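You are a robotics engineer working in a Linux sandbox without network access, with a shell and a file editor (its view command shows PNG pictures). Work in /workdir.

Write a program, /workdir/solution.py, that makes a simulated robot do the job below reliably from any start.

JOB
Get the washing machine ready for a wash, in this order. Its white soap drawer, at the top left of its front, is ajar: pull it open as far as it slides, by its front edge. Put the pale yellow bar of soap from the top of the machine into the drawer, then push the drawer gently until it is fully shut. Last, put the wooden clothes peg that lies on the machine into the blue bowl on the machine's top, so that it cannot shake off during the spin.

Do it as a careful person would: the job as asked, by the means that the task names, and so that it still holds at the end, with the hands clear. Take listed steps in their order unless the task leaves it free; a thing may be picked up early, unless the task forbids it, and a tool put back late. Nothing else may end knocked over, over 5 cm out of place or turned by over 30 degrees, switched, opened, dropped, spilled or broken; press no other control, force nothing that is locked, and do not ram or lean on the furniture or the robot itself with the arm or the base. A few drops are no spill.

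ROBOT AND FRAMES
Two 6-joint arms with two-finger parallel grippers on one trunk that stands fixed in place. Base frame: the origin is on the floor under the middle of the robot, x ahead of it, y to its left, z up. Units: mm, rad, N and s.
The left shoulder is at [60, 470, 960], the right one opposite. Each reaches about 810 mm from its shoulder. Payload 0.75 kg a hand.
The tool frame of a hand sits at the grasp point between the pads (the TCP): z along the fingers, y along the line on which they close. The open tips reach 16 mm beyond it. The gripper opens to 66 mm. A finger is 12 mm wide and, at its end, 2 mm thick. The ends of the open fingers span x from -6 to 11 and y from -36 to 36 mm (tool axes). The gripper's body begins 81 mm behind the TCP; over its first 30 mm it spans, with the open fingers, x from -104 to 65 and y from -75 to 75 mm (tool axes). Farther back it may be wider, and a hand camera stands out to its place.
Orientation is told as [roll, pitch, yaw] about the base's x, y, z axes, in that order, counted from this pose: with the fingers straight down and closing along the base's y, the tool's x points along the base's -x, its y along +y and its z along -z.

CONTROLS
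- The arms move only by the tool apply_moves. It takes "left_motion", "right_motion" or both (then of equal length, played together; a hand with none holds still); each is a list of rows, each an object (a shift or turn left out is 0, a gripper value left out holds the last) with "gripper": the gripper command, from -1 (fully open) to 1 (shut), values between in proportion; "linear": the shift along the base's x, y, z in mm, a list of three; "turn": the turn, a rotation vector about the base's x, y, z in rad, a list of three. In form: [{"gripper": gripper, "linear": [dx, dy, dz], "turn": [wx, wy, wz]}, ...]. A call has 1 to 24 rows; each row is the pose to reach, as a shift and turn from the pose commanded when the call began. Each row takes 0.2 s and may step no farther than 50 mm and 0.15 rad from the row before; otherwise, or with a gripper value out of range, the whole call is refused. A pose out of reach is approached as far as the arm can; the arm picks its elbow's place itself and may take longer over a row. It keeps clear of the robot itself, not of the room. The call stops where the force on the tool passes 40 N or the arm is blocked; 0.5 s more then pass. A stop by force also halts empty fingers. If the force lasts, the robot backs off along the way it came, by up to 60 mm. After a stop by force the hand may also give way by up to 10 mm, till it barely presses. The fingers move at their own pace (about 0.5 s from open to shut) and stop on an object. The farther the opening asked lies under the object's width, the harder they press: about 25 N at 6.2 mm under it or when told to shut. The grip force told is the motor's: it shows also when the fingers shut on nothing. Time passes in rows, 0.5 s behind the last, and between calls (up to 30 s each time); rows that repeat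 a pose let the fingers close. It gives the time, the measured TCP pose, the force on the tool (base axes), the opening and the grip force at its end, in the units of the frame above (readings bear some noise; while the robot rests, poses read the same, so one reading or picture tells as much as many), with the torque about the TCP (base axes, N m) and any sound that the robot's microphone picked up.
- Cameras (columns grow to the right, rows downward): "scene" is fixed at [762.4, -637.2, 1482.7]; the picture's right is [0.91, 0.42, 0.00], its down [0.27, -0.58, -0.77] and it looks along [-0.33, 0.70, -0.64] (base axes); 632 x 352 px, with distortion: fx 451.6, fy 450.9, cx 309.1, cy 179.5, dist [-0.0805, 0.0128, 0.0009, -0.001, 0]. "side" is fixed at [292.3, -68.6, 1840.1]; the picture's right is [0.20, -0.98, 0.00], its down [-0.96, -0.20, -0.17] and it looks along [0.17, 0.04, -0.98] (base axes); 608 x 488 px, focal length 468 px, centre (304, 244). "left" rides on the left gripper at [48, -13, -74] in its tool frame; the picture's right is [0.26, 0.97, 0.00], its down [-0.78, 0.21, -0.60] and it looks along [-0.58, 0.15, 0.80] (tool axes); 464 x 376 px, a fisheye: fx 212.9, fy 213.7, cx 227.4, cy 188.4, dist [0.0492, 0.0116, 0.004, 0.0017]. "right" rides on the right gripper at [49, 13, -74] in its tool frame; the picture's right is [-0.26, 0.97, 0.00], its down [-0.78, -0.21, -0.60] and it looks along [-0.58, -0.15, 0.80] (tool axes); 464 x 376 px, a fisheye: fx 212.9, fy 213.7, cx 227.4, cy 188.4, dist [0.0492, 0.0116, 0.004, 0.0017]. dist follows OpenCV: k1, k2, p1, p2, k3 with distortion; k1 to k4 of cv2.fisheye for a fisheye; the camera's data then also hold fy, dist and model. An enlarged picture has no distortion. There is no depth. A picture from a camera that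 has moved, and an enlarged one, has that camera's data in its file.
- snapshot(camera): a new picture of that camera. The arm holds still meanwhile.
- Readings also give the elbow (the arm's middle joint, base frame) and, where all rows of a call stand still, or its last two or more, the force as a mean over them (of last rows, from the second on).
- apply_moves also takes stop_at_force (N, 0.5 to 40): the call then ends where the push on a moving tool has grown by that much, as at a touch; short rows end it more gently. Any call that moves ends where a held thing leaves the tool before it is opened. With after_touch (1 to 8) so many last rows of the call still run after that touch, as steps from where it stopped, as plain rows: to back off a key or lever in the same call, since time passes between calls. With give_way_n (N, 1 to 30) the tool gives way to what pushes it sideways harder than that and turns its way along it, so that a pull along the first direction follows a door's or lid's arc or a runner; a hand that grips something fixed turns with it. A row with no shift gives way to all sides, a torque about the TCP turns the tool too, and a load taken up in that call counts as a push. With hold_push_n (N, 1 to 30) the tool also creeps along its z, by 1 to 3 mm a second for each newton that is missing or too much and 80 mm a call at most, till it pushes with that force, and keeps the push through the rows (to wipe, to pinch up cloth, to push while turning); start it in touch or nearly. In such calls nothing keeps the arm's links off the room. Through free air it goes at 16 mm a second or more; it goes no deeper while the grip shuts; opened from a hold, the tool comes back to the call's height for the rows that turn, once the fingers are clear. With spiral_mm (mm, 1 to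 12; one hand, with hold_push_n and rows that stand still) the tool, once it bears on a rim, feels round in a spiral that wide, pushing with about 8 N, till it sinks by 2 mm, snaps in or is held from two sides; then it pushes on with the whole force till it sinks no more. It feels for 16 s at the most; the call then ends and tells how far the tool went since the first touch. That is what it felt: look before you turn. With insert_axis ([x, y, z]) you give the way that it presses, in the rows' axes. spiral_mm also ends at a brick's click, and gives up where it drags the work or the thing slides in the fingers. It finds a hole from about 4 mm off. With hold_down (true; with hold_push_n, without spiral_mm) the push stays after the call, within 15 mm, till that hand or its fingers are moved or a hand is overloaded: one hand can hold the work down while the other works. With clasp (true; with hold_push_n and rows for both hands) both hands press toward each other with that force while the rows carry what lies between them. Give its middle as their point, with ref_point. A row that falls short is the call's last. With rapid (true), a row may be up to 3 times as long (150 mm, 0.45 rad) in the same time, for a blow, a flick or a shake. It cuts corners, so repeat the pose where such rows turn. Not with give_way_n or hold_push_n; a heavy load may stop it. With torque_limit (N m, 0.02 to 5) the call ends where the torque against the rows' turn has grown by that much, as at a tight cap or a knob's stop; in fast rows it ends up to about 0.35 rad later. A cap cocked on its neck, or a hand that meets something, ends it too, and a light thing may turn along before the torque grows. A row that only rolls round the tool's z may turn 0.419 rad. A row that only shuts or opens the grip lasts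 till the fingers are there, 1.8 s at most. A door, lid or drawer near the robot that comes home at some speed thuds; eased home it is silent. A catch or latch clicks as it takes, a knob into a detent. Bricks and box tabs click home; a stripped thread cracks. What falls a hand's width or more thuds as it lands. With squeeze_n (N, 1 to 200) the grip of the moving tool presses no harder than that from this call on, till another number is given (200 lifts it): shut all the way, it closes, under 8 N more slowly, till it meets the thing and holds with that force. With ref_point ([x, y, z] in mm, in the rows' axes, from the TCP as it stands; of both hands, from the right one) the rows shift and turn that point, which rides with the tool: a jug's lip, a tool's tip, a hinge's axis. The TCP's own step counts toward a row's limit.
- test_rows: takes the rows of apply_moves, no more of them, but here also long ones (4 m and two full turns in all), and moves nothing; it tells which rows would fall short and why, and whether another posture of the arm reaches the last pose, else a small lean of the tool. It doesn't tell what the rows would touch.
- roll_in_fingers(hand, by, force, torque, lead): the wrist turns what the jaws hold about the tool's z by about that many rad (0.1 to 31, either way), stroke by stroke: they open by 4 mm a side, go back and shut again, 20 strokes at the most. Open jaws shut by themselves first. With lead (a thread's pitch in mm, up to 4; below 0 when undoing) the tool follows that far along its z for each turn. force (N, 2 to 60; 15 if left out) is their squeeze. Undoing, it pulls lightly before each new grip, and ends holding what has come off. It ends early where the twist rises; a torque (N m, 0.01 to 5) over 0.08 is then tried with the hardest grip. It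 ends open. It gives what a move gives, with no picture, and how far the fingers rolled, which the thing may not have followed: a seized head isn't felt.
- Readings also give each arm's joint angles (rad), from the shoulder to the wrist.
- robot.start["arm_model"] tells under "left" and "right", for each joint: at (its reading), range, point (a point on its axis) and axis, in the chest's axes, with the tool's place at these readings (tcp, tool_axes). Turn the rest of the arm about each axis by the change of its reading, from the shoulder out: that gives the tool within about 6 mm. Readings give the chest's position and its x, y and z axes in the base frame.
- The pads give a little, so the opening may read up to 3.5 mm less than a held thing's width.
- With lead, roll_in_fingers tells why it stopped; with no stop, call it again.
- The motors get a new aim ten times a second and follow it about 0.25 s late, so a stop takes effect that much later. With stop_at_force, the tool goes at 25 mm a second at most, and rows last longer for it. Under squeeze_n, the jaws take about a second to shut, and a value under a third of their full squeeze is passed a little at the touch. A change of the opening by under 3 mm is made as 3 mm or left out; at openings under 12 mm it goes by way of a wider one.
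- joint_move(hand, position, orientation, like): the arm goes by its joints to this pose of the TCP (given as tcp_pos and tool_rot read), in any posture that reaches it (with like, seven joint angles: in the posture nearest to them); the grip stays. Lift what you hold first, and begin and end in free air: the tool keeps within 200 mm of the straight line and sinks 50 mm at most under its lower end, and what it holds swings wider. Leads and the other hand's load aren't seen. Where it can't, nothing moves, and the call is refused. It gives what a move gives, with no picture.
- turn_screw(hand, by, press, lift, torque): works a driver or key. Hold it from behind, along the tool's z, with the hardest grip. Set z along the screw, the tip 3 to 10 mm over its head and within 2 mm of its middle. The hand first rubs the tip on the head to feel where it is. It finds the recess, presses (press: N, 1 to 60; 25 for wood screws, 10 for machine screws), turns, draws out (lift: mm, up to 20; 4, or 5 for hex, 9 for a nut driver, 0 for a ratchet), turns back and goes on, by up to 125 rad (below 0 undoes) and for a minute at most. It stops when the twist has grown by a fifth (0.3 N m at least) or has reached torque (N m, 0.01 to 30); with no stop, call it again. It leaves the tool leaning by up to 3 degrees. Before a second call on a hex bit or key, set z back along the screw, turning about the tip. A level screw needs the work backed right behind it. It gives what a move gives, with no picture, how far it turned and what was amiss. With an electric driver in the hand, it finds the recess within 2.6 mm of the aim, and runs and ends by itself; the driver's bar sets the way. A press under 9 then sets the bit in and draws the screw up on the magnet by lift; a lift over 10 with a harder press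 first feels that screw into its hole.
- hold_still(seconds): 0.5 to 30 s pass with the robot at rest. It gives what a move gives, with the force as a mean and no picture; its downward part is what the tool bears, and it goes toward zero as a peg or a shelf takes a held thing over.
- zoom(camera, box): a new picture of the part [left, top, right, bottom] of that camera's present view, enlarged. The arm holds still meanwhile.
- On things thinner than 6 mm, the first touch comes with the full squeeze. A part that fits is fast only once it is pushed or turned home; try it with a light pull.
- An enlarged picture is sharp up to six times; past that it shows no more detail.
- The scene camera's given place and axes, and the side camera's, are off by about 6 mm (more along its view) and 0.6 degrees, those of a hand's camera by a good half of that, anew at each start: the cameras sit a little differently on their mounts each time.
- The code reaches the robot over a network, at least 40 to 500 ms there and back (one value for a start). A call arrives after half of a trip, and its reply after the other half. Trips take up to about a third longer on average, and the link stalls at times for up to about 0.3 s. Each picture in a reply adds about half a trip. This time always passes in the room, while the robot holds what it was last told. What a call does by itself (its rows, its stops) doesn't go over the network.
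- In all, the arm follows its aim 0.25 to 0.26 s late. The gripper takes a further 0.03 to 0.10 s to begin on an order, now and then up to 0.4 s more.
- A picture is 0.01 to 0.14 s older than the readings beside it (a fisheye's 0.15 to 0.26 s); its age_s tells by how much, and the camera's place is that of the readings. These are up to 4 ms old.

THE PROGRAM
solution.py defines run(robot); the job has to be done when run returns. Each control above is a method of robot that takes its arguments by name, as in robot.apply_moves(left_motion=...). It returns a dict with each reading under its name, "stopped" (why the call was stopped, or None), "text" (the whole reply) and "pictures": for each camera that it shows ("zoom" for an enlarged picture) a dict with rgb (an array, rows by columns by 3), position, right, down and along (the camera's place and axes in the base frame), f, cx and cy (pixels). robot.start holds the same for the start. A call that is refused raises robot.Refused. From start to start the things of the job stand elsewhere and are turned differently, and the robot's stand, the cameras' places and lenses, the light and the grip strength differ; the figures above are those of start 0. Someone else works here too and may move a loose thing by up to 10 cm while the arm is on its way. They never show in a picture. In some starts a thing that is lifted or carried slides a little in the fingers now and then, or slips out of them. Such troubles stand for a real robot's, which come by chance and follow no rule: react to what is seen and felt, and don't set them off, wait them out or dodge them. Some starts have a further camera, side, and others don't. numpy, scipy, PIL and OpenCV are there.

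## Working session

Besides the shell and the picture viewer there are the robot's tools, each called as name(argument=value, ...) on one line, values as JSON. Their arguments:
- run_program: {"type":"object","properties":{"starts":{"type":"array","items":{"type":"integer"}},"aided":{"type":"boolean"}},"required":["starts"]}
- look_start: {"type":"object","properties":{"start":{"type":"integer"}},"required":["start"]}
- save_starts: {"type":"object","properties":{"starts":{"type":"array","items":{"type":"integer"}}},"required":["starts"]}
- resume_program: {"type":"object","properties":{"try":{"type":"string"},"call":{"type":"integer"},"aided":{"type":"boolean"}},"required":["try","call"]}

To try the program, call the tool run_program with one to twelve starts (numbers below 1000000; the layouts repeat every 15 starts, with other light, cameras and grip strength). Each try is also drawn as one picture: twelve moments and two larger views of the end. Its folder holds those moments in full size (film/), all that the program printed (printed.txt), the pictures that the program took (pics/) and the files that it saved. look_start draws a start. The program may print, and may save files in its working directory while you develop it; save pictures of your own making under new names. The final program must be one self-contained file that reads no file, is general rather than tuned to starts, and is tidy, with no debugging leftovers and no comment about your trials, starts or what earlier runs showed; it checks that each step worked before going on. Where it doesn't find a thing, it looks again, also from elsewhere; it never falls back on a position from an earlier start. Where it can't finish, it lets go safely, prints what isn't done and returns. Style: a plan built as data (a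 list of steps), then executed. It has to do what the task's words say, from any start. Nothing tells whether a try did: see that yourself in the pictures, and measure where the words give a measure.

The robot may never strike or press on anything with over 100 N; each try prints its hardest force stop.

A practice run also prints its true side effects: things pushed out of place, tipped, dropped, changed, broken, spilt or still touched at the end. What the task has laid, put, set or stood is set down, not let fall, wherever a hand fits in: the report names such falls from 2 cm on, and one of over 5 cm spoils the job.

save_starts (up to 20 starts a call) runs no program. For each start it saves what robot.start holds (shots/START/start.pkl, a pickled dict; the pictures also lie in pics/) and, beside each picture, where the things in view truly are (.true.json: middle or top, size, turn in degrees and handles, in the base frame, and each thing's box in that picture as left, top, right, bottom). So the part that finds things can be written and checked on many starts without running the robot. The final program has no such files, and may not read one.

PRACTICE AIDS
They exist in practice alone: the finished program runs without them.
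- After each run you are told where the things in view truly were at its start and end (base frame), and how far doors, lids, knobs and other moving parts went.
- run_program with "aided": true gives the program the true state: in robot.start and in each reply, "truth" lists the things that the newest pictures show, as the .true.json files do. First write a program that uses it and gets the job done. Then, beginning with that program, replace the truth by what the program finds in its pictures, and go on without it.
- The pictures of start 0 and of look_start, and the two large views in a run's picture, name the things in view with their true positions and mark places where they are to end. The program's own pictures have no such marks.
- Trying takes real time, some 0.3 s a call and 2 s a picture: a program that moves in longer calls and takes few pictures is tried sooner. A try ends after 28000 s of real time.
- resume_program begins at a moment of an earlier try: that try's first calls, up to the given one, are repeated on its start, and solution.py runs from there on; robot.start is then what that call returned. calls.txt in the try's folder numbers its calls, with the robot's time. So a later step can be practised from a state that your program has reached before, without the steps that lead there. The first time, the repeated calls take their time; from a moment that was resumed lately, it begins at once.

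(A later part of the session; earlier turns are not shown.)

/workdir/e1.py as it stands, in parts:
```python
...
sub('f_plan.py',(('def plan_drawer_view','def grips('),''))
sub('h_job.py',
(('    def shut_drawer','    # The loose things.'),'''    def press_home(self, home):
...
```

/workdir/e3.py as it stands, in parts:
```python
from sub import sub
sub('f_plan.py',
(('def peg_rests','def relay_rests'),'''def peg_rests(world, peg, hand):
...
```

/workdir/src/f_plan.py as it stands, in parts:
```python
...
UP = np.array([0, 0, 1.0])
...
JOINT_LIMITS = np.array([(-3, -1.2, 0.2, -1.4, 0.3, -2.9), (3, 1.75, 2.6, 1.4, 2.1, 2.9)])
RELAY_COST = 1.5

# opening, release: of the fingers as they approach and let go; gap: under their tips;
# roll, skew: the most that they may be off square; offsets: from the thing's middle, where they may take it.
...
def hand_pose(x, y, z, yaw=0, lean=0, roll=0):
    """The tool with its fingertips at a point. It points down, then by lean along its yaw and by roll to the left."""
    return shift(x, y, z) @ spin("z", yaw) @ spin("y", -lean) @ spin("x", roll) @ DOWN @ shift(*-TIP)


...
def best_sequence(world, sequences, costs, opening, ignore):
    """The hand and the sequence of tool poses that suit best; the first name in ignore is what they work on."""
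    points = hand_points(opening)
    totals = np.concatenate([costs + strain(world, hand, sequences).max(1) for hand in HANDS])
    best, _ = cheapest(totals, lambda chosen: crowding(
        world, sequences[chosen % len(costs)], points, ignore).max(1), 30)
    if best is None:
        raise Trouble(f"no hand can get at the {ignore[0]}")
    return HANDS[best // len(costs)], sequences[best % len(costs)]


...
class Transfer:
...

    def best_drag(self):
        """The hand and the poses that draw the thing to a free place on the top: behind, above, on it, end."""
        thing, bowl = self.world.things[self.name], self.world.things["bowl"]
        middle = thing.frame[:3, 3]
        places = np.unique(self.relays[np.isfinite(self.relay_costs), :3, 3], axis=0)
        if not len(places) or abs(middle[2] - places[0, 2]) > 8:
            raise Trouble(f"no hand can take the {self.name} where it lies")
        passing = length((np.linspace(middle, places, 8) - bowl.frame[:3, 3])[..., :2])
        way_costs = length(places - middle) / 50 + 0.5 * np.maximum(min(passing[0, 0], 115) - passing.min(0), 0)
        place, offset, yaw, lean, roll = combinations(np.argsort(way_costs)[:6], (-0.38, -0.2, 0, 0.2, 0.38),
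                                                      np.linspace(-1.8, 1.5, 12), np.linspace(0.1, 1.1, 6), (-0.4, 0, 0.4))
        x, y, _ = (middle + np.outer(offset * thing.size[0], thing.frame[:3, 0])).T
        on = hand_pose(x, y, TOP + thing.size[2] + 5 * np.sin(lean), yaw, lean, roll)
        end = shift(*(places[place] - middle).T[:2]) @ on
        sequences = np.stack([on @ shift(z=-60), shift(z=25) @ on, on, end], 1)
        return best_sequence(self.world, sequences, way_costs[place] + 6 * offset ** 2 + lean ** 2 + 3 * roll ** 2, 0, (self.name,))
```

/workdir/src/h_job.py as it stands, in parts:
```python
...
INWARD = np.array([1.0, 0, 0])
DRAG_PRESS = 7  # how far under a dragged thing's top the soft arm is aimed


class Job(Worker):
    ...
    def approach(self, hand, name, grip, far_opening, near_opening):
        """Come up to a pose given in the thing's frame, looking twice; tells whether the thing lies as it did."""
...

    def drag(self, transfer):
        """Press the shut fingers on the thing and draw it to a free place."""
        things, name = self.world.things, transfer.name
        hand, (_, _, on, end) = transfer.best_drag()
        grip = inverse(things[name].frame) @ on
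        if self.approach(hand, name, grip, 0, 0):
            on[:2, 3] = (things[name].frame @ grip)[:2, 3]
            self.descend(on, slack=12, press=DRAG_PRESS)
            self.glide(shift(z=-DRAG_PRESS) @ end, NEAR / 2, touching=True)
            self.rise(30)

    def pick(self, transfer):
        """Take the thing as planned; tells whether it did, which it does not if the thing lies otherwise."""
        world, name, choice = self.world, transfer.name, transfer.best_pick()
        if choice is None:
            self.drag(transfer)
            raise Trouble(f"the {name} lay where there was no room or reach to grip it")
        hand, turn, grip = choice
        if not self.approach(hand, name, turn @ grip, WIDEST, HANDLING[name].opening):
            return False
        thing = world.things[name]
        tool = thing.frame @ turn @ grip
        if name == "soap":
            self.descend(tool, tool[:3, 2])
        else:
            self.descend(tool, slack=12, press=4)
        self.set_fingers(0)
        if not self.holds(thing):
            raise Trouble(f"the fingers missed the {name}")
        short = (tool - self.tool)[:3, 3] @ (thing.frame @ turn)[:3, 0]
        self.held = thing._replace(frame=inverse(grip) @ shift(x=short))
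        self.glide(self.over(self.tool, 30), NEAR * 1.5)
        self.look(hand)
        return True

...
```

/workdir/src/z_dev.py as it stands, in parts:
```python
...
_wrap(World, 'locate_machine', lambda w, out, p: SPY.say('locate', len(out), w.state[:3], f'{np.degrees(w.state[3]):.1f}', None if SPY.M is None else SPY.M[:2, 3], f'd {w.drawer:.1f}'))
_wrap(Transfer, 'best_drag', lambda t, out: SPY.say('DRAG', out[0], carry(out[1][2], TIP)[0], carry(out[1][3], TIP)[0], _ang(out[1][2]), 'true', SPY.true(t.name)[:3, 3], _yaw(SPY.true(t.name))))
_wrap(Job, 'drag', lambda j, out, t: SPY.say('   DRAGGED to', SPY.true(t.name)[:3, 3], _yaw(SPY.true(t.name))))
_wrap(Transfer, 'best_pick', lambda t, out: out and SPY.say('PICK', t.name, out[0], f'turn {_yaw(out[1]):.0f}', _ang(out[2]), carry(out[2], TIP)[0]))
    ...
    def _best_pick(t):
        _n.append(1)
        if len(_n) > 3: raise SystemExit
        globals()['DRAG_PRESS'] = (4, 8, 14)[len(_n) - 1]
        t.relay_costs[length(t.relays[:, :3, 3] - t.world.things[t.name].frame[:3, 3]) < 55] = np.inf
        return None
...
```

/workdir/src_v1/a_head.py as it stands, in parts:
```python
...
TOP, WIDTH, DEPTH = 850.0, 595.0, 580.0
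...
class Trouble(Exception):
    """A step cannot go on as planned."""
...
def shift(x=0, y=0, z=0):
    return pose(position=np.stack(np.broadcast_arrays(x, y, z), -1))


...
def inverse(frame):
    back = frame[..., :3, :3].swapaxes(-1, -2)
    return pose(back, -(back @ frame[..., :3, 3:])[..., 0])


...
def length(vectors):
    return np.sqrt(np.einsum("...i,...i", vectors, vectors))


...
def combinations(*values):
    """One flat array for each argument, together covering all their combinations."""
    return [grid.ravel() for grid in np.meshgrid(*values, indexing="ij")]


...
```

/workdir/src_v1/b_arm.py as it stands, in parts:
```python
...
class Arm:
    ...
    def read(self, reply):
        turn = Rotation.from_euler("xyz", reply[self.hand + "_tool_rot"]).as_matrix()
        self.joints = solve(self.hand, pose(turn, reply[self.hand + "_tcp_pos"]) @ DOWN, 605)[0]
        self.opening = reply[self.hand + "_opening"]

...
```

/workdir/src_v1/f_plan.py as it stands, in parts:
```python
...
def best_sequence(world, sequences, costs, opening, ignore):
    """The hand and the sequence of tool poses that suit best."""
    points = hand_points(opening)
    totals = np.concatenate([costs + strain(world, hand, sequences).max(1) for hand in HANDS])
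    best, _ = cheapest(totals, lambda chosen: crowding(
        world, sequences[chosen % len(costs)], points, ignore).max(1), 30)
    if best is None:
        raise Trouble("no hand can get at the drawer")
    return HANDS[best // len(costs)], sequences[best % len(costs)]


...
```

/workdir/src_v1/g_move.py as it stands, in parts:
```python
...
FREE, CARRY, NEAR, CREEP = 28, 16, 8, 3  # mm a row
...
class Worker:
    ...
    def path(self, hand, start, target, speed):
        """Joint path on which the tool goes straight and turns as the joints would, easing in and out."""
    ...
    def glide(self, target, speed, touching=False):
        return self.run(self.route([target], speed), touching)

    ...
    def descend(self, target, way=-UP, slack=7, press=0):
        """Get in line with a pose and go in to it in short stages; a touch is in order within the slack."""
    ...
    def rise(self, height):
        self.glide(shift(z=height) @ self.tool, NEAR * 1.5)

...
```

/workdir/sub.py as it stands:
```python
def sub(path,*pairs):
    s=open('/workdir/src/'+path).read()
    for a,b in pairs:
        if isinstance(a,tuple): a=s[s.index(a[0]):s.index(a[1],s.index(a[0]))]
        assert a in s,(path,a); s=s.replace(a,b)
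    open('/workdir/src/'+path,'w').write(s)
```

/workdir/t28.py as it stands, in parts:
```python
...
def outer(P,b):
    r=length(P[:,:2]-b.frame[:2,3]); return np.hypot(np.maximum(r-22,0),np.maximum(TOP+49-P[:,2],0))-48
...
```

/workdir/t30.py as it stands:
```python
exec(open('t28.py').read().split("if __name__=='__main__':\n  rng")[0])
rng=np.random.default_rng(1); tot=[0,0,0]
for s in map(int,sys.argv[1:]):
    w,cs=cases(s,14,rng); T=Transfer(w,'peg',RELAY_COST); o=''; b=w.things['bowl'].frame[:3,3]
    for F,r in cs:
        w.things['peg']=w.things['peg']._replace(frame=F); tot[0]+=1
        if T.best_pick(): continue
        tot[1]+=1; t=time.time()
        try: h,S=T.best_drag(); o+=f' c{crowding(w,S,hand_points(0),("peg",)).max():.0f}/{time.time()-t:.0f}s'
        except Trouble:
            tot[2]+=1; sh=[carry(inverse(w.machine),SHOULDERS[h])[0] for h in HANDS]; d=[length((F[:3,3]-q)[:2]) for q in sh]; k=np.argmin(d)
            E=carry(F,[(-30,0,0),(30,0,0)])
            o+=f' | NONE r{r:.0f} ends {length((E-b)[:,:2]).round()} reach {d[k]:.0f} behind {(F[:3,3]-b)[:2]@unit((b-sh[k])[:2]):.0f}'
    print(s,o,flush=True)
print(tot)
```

run_program(starts=[92,94,96], aided=true)

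```text
start 92: the program ran to its end; ended at 114 s after 60 calls; force stops 0; side effects: none; picture: runs/038_start92/film.png
truly, at the start (base frame, mm): washing machine soap drawer middle [507.0, 106.0, 770.0], slid to 40.0 (shut 0.0, open 200.0); home-made soap bar middle [597.0, 79.0, 867.0], turned 131.0 degrees; clothes peg middle [597.0, -86.0, 855.0], turned 28.0 degrees; bowl middle [578.0, -241.0, 877.0], turned -16.0 degrees; washing machine program dial middle [456.0, -75.0, 776.0], turned to -0.0 degrees (shut 0.0, open 315.0)
truly, at the end (base frame, mm): washing machine soap drawer middle [507.0, 106.0, 770.0], slid to 40.0 (shut 0.0, open 200.0); home-made soap bar middle [597.0, 79.0, 867.0], turned 131.0 degrees; clothes peg middle [586.0, -86.0, 855.0], turned 32.0 degrees; bowl middle [578.0, -241.0, 877.0], turned -16.0 degrees; washing machine program dial middle [456.0, -75.0, 776.0], turned to -0.0 degrees (shut 0.0, open 315.0); iron heat dial middle [905.0, -115.0, 929.0], turned to 0.0 degrees (shut 0.0, open 270.0); iron middle [905.0, -100.0, 926.0], turned -90.0 degrees
truly, parts that move: washing machine soap drawer slides from 0 (shut) to 200 (open) mm: 40 at the start, 40 to 40 on the way, 40 at the end; washing machine program dial turns from 0 (shut) to 315 (open) degrees: -0 at the start, -0 to -0 on the way, -0 at the end; washing machine start button slides from 0 (shut) to 2 (open) mm: -0 at the start, -0 to -0 on the way, -0 at the end; washing machine power button slides from 0 (shut) to 2 (open) mm: -0 at the start, -0 to -0 on the way, -0 at the end; iron heat dial turns from 0 (shut) to 270 (open) degrees: 0 at the start, 0 to 0 on the way, 0 at the end; washing machine door turns from 0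 (shut) to 130 (open) degrees: 0 at the start, 0 to 0 on the way, 0 at the end
done: find the machine and the things on it
put the peg into the bowl: the peg lay where there was no room or reach to grip it
put the peg into the bowl: the peg lay where there was no room or reach to grip it
put the peg into the bowl: the peg lay where there was no room or reach to grip it

start 94: the program ran to its end; ended at 109 s after 60 calls; force stops 0; side effects: none; picture: runs/038_start94/film.png
truly, at the start (base frame, mm): washing machine soap drawer middle [507.0, 156.0, 770.0], slid to 40.0 (shut 0.0, open 200.0); home-made soap bar middle [645.0, 119.0, 867.0], turned -41.0 degrees; clothes peg middle [521.0, 85.0, 855.0], turned 140.0 degrees; bowl middle [587.0, -114.0, 877.0], turned -146.0 degrees; washing machine program dial middle [456.0, -25.0, 776.0], turned to -0.0 degrees (shut 0.0, open 315.0); washing machine power button middle [464.0, -180.0, 760.0], slid to -0.0 (shut 0.0, open 2.0); washing machine start button middle [464.0, -285.0, 760.0], slid to -0.0 (shut 0.0, open 2.0)
truly, at the end (base frame, mm): washing machine soap drawer middle [507.0, 156.0, 770.0], slid to 40.0 (shut 0.0, open 200.0); home-made soap bar middle [645.0, 119.0, 867.0], turned -41.0 degrees; clothes peg middle [524.0, 95.0, 856.0], turned 143.0 degrees; bowl middle [587.0, -114.0, 877.0], turned -146.0 degrees; washing machine program dial middle [456.0, -25.0, 776.0], turned to -0.0 degrees (shut 0.0, open 315.0); washing machine power button middle [464.0, -180.0, 760.0], slid to -0.0 (shut 0.0, open 2.0); iron heat dial middle [850.0, -28.0, 929.0], turned to 0.0 degrees (shut 0.0, open 270.0); iron middle [850.0, -13.0, 926.0], turned -90.0 degrees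; washing machine start button middle [464.0, -285.0, 760.0], slid to -0.0 (shut 0.0, open 2.0); clay cup middle [581.0, -490.0, 915.0], turned 43.0 degrees
truly, parts that move: washing machine soap drawer slides from 0 (shut) to 200 (open) mm: 40 at the start, 40 to 40 on the way, 40 at the end; washing machine program dial turns from 0 (shut) to 315 (open) degrees: -0 at the start, -0 to -0 on the way, -0 at the end; washing machine power button slides from 0 (shut) to 2 (open) mm: -0 at the start, -0 to -0 on the way, -0 at the end; washing machine start button slides from 0 (shut) to 2 (open) mm: -0 at the start, -0 to -0 on the way, -0 at the end; iron heat dial turns from 0 (shut) to 270 (open) degrees: 0 at the start, 0 to 0 on the way, 0 at the end; washing machine door turns from 0 (shut) to 130 (open) degrees: 0 at the start, 0 to 0 on the way, 0 at the end
done: find the machine and the things on it
put the peg into the bowl: the peg lay where there was no room or reach to grip it
put the peg into the bowl: the peg lay where there was no room or reach to grip it
put the peg into the bowl: the peg lay where there was no room or reach to grip it

start 96: the program ran to its end; ended at 106 s after 60 calls; force stops 0; side effects: none; picture: runs/038_start96/film.png
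truly, at the start (base frame, mm): washing machine soap drawer middle [507.0, 106.0, 770.0], slid to 40.0 (shut 0.0, open 200.0); home-made soap bar middle [501.0, 123.0, 867.0], turned -146.0 degrees; clothes peg middle [538.0, 38.0, 855.0], turned 19.0 degrees; bowl middle [591.0, -140.0, 877.0], turned 125.0 degrees; washing machine program dial middle [456.0, -75.0, 776.0], turned to -0.0 degrees (shut 0.0, open 315.0); washing machine power button middle [464.0, -230.0, 760.0], slid to -0.0 (shut 0.0, open 2.0)
truly, at the end (base frame, mm): washing machine soap drawer middle [507.0, 106.0, 770.0], slid to 40.0 (shut 0.0, open 200.0); home-made soap bar middle [501.0, 123.0, 867.0], turned -146.0 degrees; clothes peg middle [539.0, 36.0, 855.0], turned 16.0 degrees; bowl middle [591.0, -140.0, 877.0], turned 125.0 degrees; washing machine program dial middle [456.0, -75.0, 776.0], turned to -0.0 degrees (shut 0.0, open 315.0); washing machine power button middle [464.0, -230.0, 760.0], slid to -0.0 (shut 0.0, open 2.0); iron heat dial middle [850.0, 18.0, 929.0], turned to 0.0 degrees (shut 0.0, open 270.0); iron middle [850.0, 33.0, 926.0], turned -90.0 degrees; washing machine start button middle [464.0, -335.0, 760.0], slid to -0.0 (shut 0.0, open 2.0); clay cup middle [581.0, -540.0, 915.0], turned 43.0 degrees
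truly, parts that move: washing machine soap drawer slides from 0 (shut) to 200 (open) mm: 40 at the start, 40 to 40 on the way, 40 at the end; washing machine program dial turns from 0 (shut) to 315 (open) degrees: -0 at the start, -0 to -0 on the way, -0 at the end; washing machine power button slides from 0 (shut) to 2 (open) mm: -0 at the start, -0 to -0 on the way, -0 at the end; washing machine start button slides from 0 (shut) to 2 (open) mm: -0 at the start, -0 to -0 on the way, -0 at the end; iron heat dial turns from 0 (shut) to 270 (open) degrees: 0 at the start, 0 to 0 on the way, 0 at the end; washing machine door turns from 0 (shut) to 130 (open) degrees: 0 at the start, 0 to 0 on the way, 0 at the end
done: find the machine and the things on it
put the peg into the bowl: the peg lay where there was no room or reach to grip it
put the peg into the bowl: the peg lay where there was no room or reach to grip it
put the peg into the bowl: the peg lay where there was no room or reach to grip it
```

```bash
cd /workdir; for r in runs/038*; do echo $r; grep -B3 -h "DRAGGED\|DRAG " $r/dev.txt | grep "DRAG\|glide.* T " | sed 's/  */ /g; s/\[[0-9]* t[0-9]*\]//; s/000000[0-9]*//; s/99999[0-9]*//' | cut -c1-130; done
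```

```text
runs/038_start92
 DRAG right [ 136.7 -299.9 863.2] [ 100. -255. 863.2] y0.30 l0.70 r0.00 true [ 131. -303.5 855. ] 28.0
 glide r [ 132.3 -314. 873.8] miss [ -2.4 0.3 -10.4] T F [ 5.5 5.7 10.7]
 glide r [ 92.8 -257.2 873.8] miss [ 0.1 0.4 -1.2] T F [-17.7 -21.2 1.4]
 DRAGGED to [ 129. -299.5 855. ] 28.0
 DRAG right [ 131.5 -309.6 863.2] [ 70. -315. 863.2] y0.30 l0.70 r0.00 true [ 129. -299.5 855. ] 28.0
 glide r [ 124.7 -310.3 869.8] miss [ -2.6 -0.4 -11.6] T F [ 6.8 4.4 10.7]
 glide r [ 62.8 -317.2 869.8] miss [ 0.5 -1.6 -3. ] T F [15.7 15.5 -3.9]
 DRAGGED to [ 124. -299.5 855. ] 28.0
 DRAG right [ 130.2 -309.3 863.2] [ 70. -315. 863.2] y0.30 l0.70 r0.00 true [ 124. -299.5 855. ] 28.0
 glide r [ 118.8 -309.9 863.8] miss [ -3.5 -1.6 -16.6] T F [ 0.3 1.2 14.3]
 glide r [ 62.8 -317.2 863.8] miss [-2.5 -0.7 -7. ] T F [16.7 14.1 -2.2]
 DRAGGED to [ 120. -303.5 855. ] 32.0
runs/038_start94
 DRAG left [ 48.6 -178.5 861.5] [ 45. -105. 861.5] y-0.60 l0.30 r0.00 true [ 55. -182.5 855. ] 140.0
 glide l [ 51.6 -177.9 873.8] miss [-0.2 0.3 -1.3] T F [ 5.3 -4. 8.9]
 glide l [ 43.9 -104.3 873.8] miss [0.9 0.1 0.3] T F [ 19. -12.4 -2.7]
 DRAGGED to [ 55. -180.5 855. ] 140.0
 DRAG left [ 51.2 -178.4 861.5] [ 45. -105. 861.5] y-0.60 l0.30 r0.00 true [ 55. -180.5 855. ] 140.0
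 glide l [ 50.8 -177.2 869.8] miss [-1.4 0.5 -5.7] T F [ 7.2 -7. 13.8]
 glide l [ 43.9 -104.3 869.8] miss [ 0.5 -0.1 1.5] T F [ 17.8 -13.3 -3.9]
 DRAGGED to [ 58. -171.5 856. ] 143.0
 DRAG left [ 55.2 -170.5 862.4] [ 45. -225. 862.4] y-0.90 l0.50 r-0.00 true [ 58. -171.5 856. ] 143.0
 glide l [ 51.8 -164.6 864.2] miss [ -2.1 3.6 -12.3] T F [ 1. 0.7 13.7]
 glide l [ 42.2 -221.5 864.2] miss [-1.6 -0.9 -1.1] T F [-15.5 15.8 1. ]
 DRAGGED to [ 58. -172.5 856. ] 143.0
runs/038_start96
 DRAG left [ 55.9 -183.9 862.4] [ 121.4 -139.7 862.4] y-0.60 l0.50 r0.00 true [ 72. -179.5 855. ] 19.0
 glide l [ 51.8 -184.8 874.2] miss [-2. -0.8 -4.7] T F [ 2.7 -1.7 9.2]
 glide l [ 117.7 -137.1 874.2] miss [-0.3 0.2 -0.7] T F [-13.8 9. 1.7]
 DRAGGED to [ 77. -178.5 855. ] 19.0
 DRAG left [ 59.5 -186.8 862.4] [ 121.4 -139.7 862.4] y-0.60 l0.50 r0.00 true [ 77. -178.5 855. ] 19.0
 glide l [ 57. -184.4 870.2] miss [-2. 0.2 -8.1] T F [ 6.1 -7.4 12.1]
 glide l [ 117.7 -137.1 870.2] miss [0.8 0.3 0.8] T F [-19. 14.2 -0.3]
 DRAGGED to [ 82. -177.5 855. ] 19.0
 DRAG left [ 78.9 -180.3 861.5] [ 45. -225. 861.5] y0.30 l0.30 r-0.40 true [ 82. -177.5 855. ] 19.0
 glide l [ 77.1 -174.7 862.6] miss [ -0.6 3.6 -14.1] T F [-1.8 -1.1 11.5]
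 glide l [ 42.3 -219.3 862.6] miss [-7.5 -5. -4.8] T F [-14.3 20.2 2.2]
 DRAGGED to [ 73. -181.5 855. ] 16.0
```

```bash
cd /workdir; cat > /tmp/e.py <<'E'
import sys; sys.path.insert(0,'/workdir')
from sub import sub
s=open('/workdir/src/f_plan.py').read()
a=s.index('    def best_drag(self):')
s=s[:a]+'''    def best_sweep(self):
        """The hand and the poses that push the thing toward a free place: behind, beside it, over the end."""
        thing, bowl = self.world.things[self.name], self.world.things["bowl"].frame[:3, 3]
        middle, half = thing.frame[:3, 3], np.divide(thing.size[:2], 2)
        places = np.unique(self.relays[np.isfinite(self.relay_costs), :3, 3], axis=0)
        if not len(places) or abs(middle[2] - places[0, 2]) > 8:
            raise Trouble(f"no hand can take the {self.name} where it lies")
        heading, offset, yaw, lean, roll = combinations(
            np.radians(np.arange(0, 360, 45)), (-0.7, 0, 0.7), np.linspace(-1.8, 1.5, 12), np.linspace(0.1, 1.1, 6), (-0.4, 0, 0.4))
        way, aim = np.stack([np.cos(heading), np.sin(heading)], 1), np.outer(offset, (half[0], 0))
        run_up = ((half + 14 + np.sign(way) * aim) / (abs(way) + 1e-9)).min(1, keepdims=True)
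        x, y = (middle[:2] + (aim - run_up * way) @ thing.frame[:2, :2].T).T
        beside = hand_pose(x, y, TOP + 5 * np.sin(lean), yaw, lean, roll)
        turning, way = abs(offset * way[:, 1]), np.c_[way @ thing.frame[:2, :2].T, 0 * x]
        moved = middle + SWEEP * (1 - 0.7 * turning[:, None]) * way
        nearer_bowl = min(length(middle - bowl), 120) - length(moved - bowl)
        off_edge = 35 - np.minimum(moved[:, 0], -moved[:, 1])
        costs = length(moved[:, None] - places).min(1) / 15 + 2 * np.maximum(np.maximum(nearer_bowl, off_edge), 0)
        over_end = shift(*((SWEEP + 14) * way + (thing.size[2] + 12) * UP).T) @ beside
        sequences = np.stack([beside @ shift(z=-60), shift(z=25) @ beside, beside, over_end], 1)
        return best_sequence(self.world, sequences, costs - costs.min() + lean ** 2 + 3 * roll ** 2, 0, ())


'''
open('/workdir/src/f_plan.py','w').write(s)
sub('f_plan.py',
('''suit best; the first name in ignore is what they work on."""''','''suit best."""'''),
('raise Trouble(f"no hand can get at the {ignore[0]}")','raise Trouble("no hand has the room and reach for it")'),
('RELAY_COST = 1.5\n','RELAY_COST = 1.5\nSWEEP = 45  # how far a thing is pushed that cannot be gripped where it lies\n'))
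sub('h_job.py',
(('    def drag(self, transfer):','    def pick('),'''    def sweep(self, transfer):
        """Set the shut fingers on the top beside the thing and push it some way."""
        things, name = self.world.things, transfer.name
        hand, (*_, beside, over_end) = transfer.best_sweep()
        way, grip = (over_end - beside)[:2, 3], inverse(things[name].frame) @ beside
        if self.approach(hand, name, grip, 0, 0):
            beside[:2, 3] = (things[name].frame @ grip)[:2, 3]
            self.descend(beside, slack=12, press=3)
            self.glide(shift(*way, -2) @ beside, NEAR / 2, touching=True)
            self.rise(30)

'''),
('self.drag(transfer)','self.sweep(transfer)'),
("DRAG_PRESS = 7  # how far under a dragged thing's top the soft arm is aimed\n",''))
s=open('/workdir/src/z_dev.py').read()
s=s.replace("'best_drag'","'best_sweep'").replace("Job, 'drag'","Job, 'sweep'").replace("        globals()['DRAG_PRESS'] = (4, 8, 14)[len(_n) - 1]\n","")
open('/workdir/src/z_dev.py','w').write(s)
E
python3 /tmp/e.py; head -3 src/g_move.py; ./build.sh dev; sed -i 's/best_drag/best_sweep/; s/crowding(w,S,hand_points(0),("peg",))/crowding(w,S,hand_points(0))/' t30.py;  (OMP_NUM_THREADS=1 python3 t30.py 0 1 2 3 4 5 6 > o1.txt 2>&1 &) ; OMP_NUM_THREADS=1 timeout 560 python3 t30.py 7 8 9 10 11 12 13 14 > o2.txt 2>&1; sleep 15; cat o1.txt o2.txt
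```

```text
# ---------------------------------------------------------------- moving and looking

FREE, CARRY, NEAR, CREEP = 28, 16, 8, 3  # mm a row
1765 solution.py
0  | NONE r66 ends [77. 68.] reach 693 behind -51 c4/0s | NONE r88 ends [ 62. 116.] reach 770 behind -74 c16/0s
1  | NONE r58 ends [65. 66.] reach 745 behind -21 | NONE r94 ends [115.  80.] reach 750 behind -20 | NONE r96 ends [126.  66.] reach 800 behind 31 c6/0s | NONE r73 ends [80. 78.] reach 794 behind 27 | NONE r94 ends [ 88. 109.] reach 779 behind 9 c12/0s
2  | NONE r73 ends [92. 62.] reach 638 behind 72 c11/0s c6/0s | NONE r81 ends [98. 72.] reach 638 behind 71
3  c6/0s | NONE r69 ends [71. 79.] reach 642 behind 62 c6/0s
4  c4/0s c4/0s | NONE r85 ends [ 60. 112.] reach 719 behind 83
5  | NONE r80 ends [76. 94.] reach 618 behind 79 c1/0s c10/0s | NONE r65 ends [69. 74.] reach 568 behind 26
6  c0/0s | NONE r93 ends [ 76. 116.] reach 712 behind 86
[98, 27, 14]
7  | NONE r101 ends [ 87. 121.] reach 690 behind 92 c0/0s c1/0s | NONE r67 ends [74. 73.] reach 628 behind 29 c11/0s | NONE r95 ends [106.  92.] reach 680 behind 82
8  | NONE r69 ends [72. 78.] reach 669 behind -64 | NONE r62 ends [67. 70.] reach 679 behind -54 c6/0s | NONE r94 ends [ 78. 116.] reach 736 behind -3
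9  | NONE r73 ends [92. 63.] reach 612 behind 72 c0/0s
10  c14/0s
11  | NONE r87 ends [ 61. 115.] reach 703 behind 67 c2/0s c6/0s | NONE r85 ends [ 59. 112.] reach 706 behind 71
12  c6/0s c6/0s
13  | NONE r85 ends [ 64. 111.] reach 711 behind 4 | NONE r70 ends [76. 76.] reach 729 behind 24 c1/0s
14  c2/0s c6/0s
[112, 24, 11]
```

```bash
cd /workdir; ls -la; md5sum solution_v1.py; wc -l src/* src_v1/*; diff -r src_v1 src
```

```text
total 552
drwxr-xr-x   9 agent agent  4096 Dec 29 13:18 .
drwxr-xr-x  22 root  root   4096 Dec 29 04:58 ..
-rw-r--r--   1 agent agent  4055 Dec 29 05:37 ba1.py
-rw-r--r--   1 agent agent  1101 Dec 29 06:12 body.py
-rwxr-xr-x   1 agent agent   195 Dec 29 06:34 build.sh
-rw-r--r--   1 agent agent  2904 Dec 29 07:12 cal.py
-rw-r--r--   1 agent agent 59064 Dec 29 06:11 corr.pkl
-rw-r--r--   1 agent agent   696 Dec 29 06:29 dev_survey.py
-rwxr-xr-x   1 agent agent   368 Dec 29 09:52 dv
-rw-r--r--   1 agent agent  4956 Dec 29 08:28 e1.py
-rw-r--r--   1 agent agent  1419 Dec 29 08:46 e2.py
-rw-r--r--   1 agent agent  1856 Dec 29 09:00 e3.py
-rw-r--r--   1 agent agent  3388 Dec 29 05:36 geo.py
-rw-r--r--   1 agent agent 80423 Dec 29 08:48 keep_dev.py
-rw-r--r--   1 agent agent  1274 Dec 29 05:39 kin.py
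-rw-r--r--   1 agent agent   542 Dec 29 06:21 lay.py
-rw-r--r--   1 agent agent   692 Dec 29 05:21 mont.py
-rw-r--r--   1 agent agent   775 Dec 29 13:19 o1.txt
-rw-r--r--   1 agent agent   643 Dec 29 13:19 o2.txt
drwxr-xr-x   2 agent agent  4096 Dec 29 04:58 pics
drwxr-xr-x 141 agent agent  4096 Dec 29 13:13 runs
drwxr-xr-x  54 agent agent  4096 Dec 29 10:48 shots
-rw-r--r--   1 agent agent 90006 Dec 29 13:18 solution.py
-rw-r--r--   1 agent agent 79337 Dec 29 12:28 solution_v1.py
drwxr-xr-x   2 agent agent  4096 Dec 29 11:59 src
drwxr-xr-x   2 agent agent  4096 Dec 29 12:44 src_v1
drwxr-xr-x   3 agent agent  4096 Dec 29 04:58 start0
-rw-r--r--   1 agent agent   256 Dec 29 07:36 sub.py
-rw-r--r--   1 agent agent   573 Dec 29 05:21 summ.py
-rw-r--r--   1 agent agent   925 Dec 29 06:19 t1.py
-rw-r--r--   1 agent agent   582 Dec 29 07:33 t10.py
-rw-r--r--   1 agent agent  1014 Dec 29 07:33 t11.py
-rw-r--r--   1 agent agent   173 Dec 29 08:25 t13.py
-rw-r--r--   1 agent agent   358 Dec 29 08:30 t14.py
-rw-r--r--   1 agent agent  1214 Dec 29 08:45 t15.py
-rw-r--r--   1 agent agent  1873 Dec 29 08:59 t16.py
-rw-r--r--   1 agent agent   154 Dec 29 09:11 t17.py
-rw-r--r--   1 agent agent   659 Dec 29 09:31 t18.py
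-rw-r--r--   1 agent agent   387 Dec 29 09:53 t19.py
-rw-r--r--   1 agent agent  1291 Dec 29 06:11 t2.py
-rw-r--r--   1 agent agent   858 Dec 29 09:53 t20.py
-rw-r--r--   1 agent agent   690 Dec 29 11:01 t21.py
-rw-r--r--   1 agent agent   985 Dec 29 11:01 t22.py
-rw-r--r--   1 agent agent   639 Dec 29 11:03 t23.py
-rw-r--r--   1 agent agent   996 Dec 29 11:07 t24.py
-rw-r--r--   1 agent agent   473 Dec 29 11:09 t25.py
-rw-r--r--   1 agent agent  1093 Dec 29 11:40 t26.py
-rw-r--r--   1 agent agent   948 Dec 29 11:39 t27.py
-rw-r--r--   1 agent agent  1157 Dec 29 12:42 t28.py
-rw-r--r--   1 agent agent   607 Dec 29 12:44 t29.py
-rw-r--r--   1 agent agent  2120 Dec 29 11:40 t3.py
-rw-r--r--   1 agent agent   883 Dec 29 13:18 t30.py
-rw-r--r--   1 agent agent   274 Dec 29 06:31 t4.py
-rw-r--r--   1 agent agent   539 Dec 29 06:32 t5.py
-rw-r--r--   1 agent agent  1036 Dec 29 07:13 t6.py
-rw-r--r--   1 agent agent  1348 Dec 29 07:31 t7.py
-rw-r--r--   1 agent agent   868 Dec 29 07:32 t8.py
-rw-r--r--   1 agent agent   825 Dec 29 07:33 t9.py
-rw-r--r--   1 agent agent  3089 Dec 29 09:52 tp.py
-rw-r--r--   1 agent agent  5859 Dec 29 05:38 trk.py
drwxr-xr-x   2 agent agent  4096 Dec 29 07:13 view
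-rw-r--r--   1 agent agent  3255 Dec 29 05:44 xlib.py
7085d006fbf76c6d21d88cdac25fe858  solution_v1.py
   111 src/a_head.py
   102 src/b_arm.py
   237 src/c_view.py
   216 src/d_find.py
   186 src/e_world.py
   294 src/f_plan.py
   156 src/g_move.py
   333 src/h_job.py
   130 src/z_dev.py
   111 src_v1/a_head.py
   102 src_v1/b_arm.py
   237 src_v1/c_view.py
   216 src_v1/d_find.py
   186 src_v1/e_world.py
   271 src_v1/f_plan.py
   156 src_v1/g_move.py
   315 src_v1/h_job.py
   100 src_v1/z_dev.py
  3459 total
diff -r src_v1/f_plan.py src/f_plan.py
12a13
> SWEEP = 45  # how far a thing is pushed that cannot be gripped where it lies
125c126
<         raise Trouble("no hand can get at the drawer")
---
>         raise Trouble("no hand has the room and reach for it")
256c257
<         """The hand, the turn about the thing's upright axis and the grip with which to take it."""
---
>         """The hand, the turn about the thing's upright axis and the grip with which to take it, or None."""
268c269
<             raise Trouble(f"no hand can take the {self.name} where it lies")
---
>             return None
269a271,292
> 
>     def best_sweep(self):
>         """The hand and the poses that push the thing toward a free place: behind, beside it, over the end."""
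>         thing, bowl = self.world.things[self.name], self.world.things["bowl"].frame[:3, 3]
>         middle, half = thing.frame[:3, 3], np.divide(thing.size[:2], 2)
>         places = np.unique(self.relays[np.isfinite(self.relay_costs), :3, 3], axis=0)
>         if not len(places) or abs(middle[2] - places[0, 2]) > 8:
>             raise Trouble(f"no hand can take the {self.name} where it lies")
>         heading, offset, yaw, lean, roll = combinations(
>             np.radians(np.arange(0, 360, 45)), (-0.7, 0, 0.7), np.linspace(-1.8, 1.5, 12), np.linspace(0.1, 1.1, 6), (-0.4, 0, 0.4))
>         way, aim = np.stack([np.cos(heading), np.sin(heading)], 1), np.outer(offset, (half[0], 0))
>         run_up = ((half + 14 + np.sign(way) * aim) / (abs(way) + 1e-9)).min(1, keepdims=True)
>         x, y = (middle[:2] + (aim - run_up * way) @ thing.frame[:2, :2].T).T
>         beside = hand_pose(x, y, TOP + 5 * np.sin(lean), yaw, lean, roll)
>         turning, way = abs(offset * way[:, 1]), np.c_[way @ thing.frame[:2, :2].T, 0 * x]
>         moved = middle + SWEEP * (1 - 0.7 * turning[:, None]) * way
>         nearer_bowl = min(length(middle - bowl), 120) - length(moved - bowl)
>         off_edge = 35 - np.minimum(moved[:, 0], -moved[:, 1])
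>         costs = length(moved[:, None] - places).min(1) / 15 + 2 * np.maximum(np.maximum(nearer_bowl, off_edge), 0)
>         over_end = shift(*((SWEEP + 14) * way + (thing.size[2] + 12) * UP).T) @ beside
>         sequences = np.stack([beside @ shift(z=-60), shift(z=25) @ beside, beside, over_end], 1)
>         return best_sequence(self.world, sequences, costs - costs.min() + lean ** 2 + 3 * roll ** 2, 0, ())
diff -r src_v1/h_job.py src/h_job.py
179,182c179,180
<     def pick(self, transfer):
<         """Take the thing as planned; tells whether it did, which it does not if the thing lies otherwise."""
<         world, name = self.world, transfer.name
<         hand, turn, grip = transfer.best_pick()
---
>     def approach(self, hand, name, grip, far_opening, near_opening):
>         """Come up to a pose given in the thing's frame, looking twice; tells whether the thing lies as it did."""
184,185c182,183
<         self.set_fingers(WIDEST)
<         self.travel(self.viewpoint(world.things[name].frame @ turn @ grip, 70, 105))
---
>         self.set_fingers(far_opening)
>         self.travel(self.viewpoint(self.world.things[name].frame @ grip, 70, 105))
188,190c186,208
<         self.set_fingers(HANDLING[name].opening)
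<         self.glide(self.viewpoint(world.things[name].frame @ turn @ grip, 34, 75), NEAR)
<         if not self.watch(name):
---
>         self.set_fingers(near_opening)
>         self.glide(self.viewpoint(self.world.things[name].frame @ grip, 34, 75), NEAR)
>         return self.watch(name)
> 
>     def sweep(self, transfer):
>         """Set the shut fingers on the top beside the thing and push it some way."""
>         things, name = self.world.things, transfer.name
>         hand, (*_, beside, over_end) = transfer.best_sweep()
>         way, grip = (over_end - beside)[:2, 3], inverse(things[name].frame) @ beside
>         if self.approach(hand, name, grip, 0, 0):
>             beside[:2, 3] = (things[name].frame @ grip)[:2, 3]
>             self.descend(beside, slack=12, press=3)
>             self.glide(shift(*way, -2) @ beside, NEAR / 2, touching=True)
>             self.rise(30)
> 
>     def pick(self, transfer):
>         """Take the thing as planned; tells whether it did, which it does not if the thing lies otherwise."""
>         world, name, choice = self.world, transfer.name, transfer.best_pick()
>         if choice is None:
>             self.sweep(transfer)
>             raise Trouble(f"the {name} lay where there was no room or reach to grip it")
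>         hand, turn, grip = choice
>         if not self.approach(hand, name, turn @ grip, WIDEST, HANDLING[name].opening):
diff -r src_v1/z_dev.py src/z_dev.py
9a10,13
>         if 'left' not in s.start['pictures'] or 'scene' not in s.start['pictures'] or 'right' not in s.start['pictures']:
>             robot.apply_moves(left_motion=[{'gripper': -1.0}] * 3, right_motion=[{'gripper': -1.0}] * 3)
>             now = robot.hold_still(seconds=0.5); shots = [robot.snapshot(camera=c) for c in ('scene', 'right', 'left', 'side')]
>             s.start = robot.start = dict(now, pictures={k: v for r in shots for k, v in r['pictures'].items()}, truth=[t for r in shots for t in r.get('truth', [])])
60c64,66
< _wrap(Transfer, 'best_pick', lambda t, out: SPY.say('PICK', t.name, out[0], f'turn {_yaw(out[1]):.0f}', _ang(out[2]), carry(out[2], TIP)[0]))
---
> _wrap(Transfer, 'best_sweep', lambda t, out: SPY.say('DRAG', out[0], carry(out[1][2], TIP)[0], carry(out[1][3], TIP)[0], _ang(out[1][2]), 'true', SPY.true(t.name)[:3, 3], _yaw(SPY.true(t.name))))
> _wrap(Job, 'sweep', lambda j, out, t: SPY.say('   DRAGGED to', SPY.true(t.name)[:3, 3], _yaw(SPY.true(t.name))))
> _wrap(Transfer, 'best_pick', lambda t, out: out and SPY.say('PICK', t.name, out[0], f'turn {_yaw(out[1]):.0f}', _ang(out[2]), carry(out[2], TIP)[0]))
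76a83,91
> ONLY_PEG = True
> _as = World.assume
> def _assume(w, *a):
>     _as(w, *a)
>     if SPY.start['t'] > 5: w.drawer = SPY.th['washing machine soap drawer']['now']
> World.assume = _assume
> _sd = shows_drawer
> def shows_drawer(fit): return fit is not None if SPY.start['t'] > 5 else _sd(fit)
> if ONLY_PEG: PLAN = [PLAN[0], PLAN[-1]]
100a116,130
> 
> 
> FORCE_DRAG = True
> if FORCE_DRAG:
>     _bp = Transfer.best_pick; _n = []
>     def _best_pick(t):
>         _n.append(1)
>         if len(_n) > 3: raise SystemExit
>         t.relay_costs[length(t.relays[:, :3, 3] - t.world.things[t.name].frame[:3, 3]) < 55] = np.inf
>         return None
>     Transfer.best_pick = _best_pick
>     _run2 = run
>     def run(robot):
>         try: _run2(robot)
>         except SystemExit: pass
```

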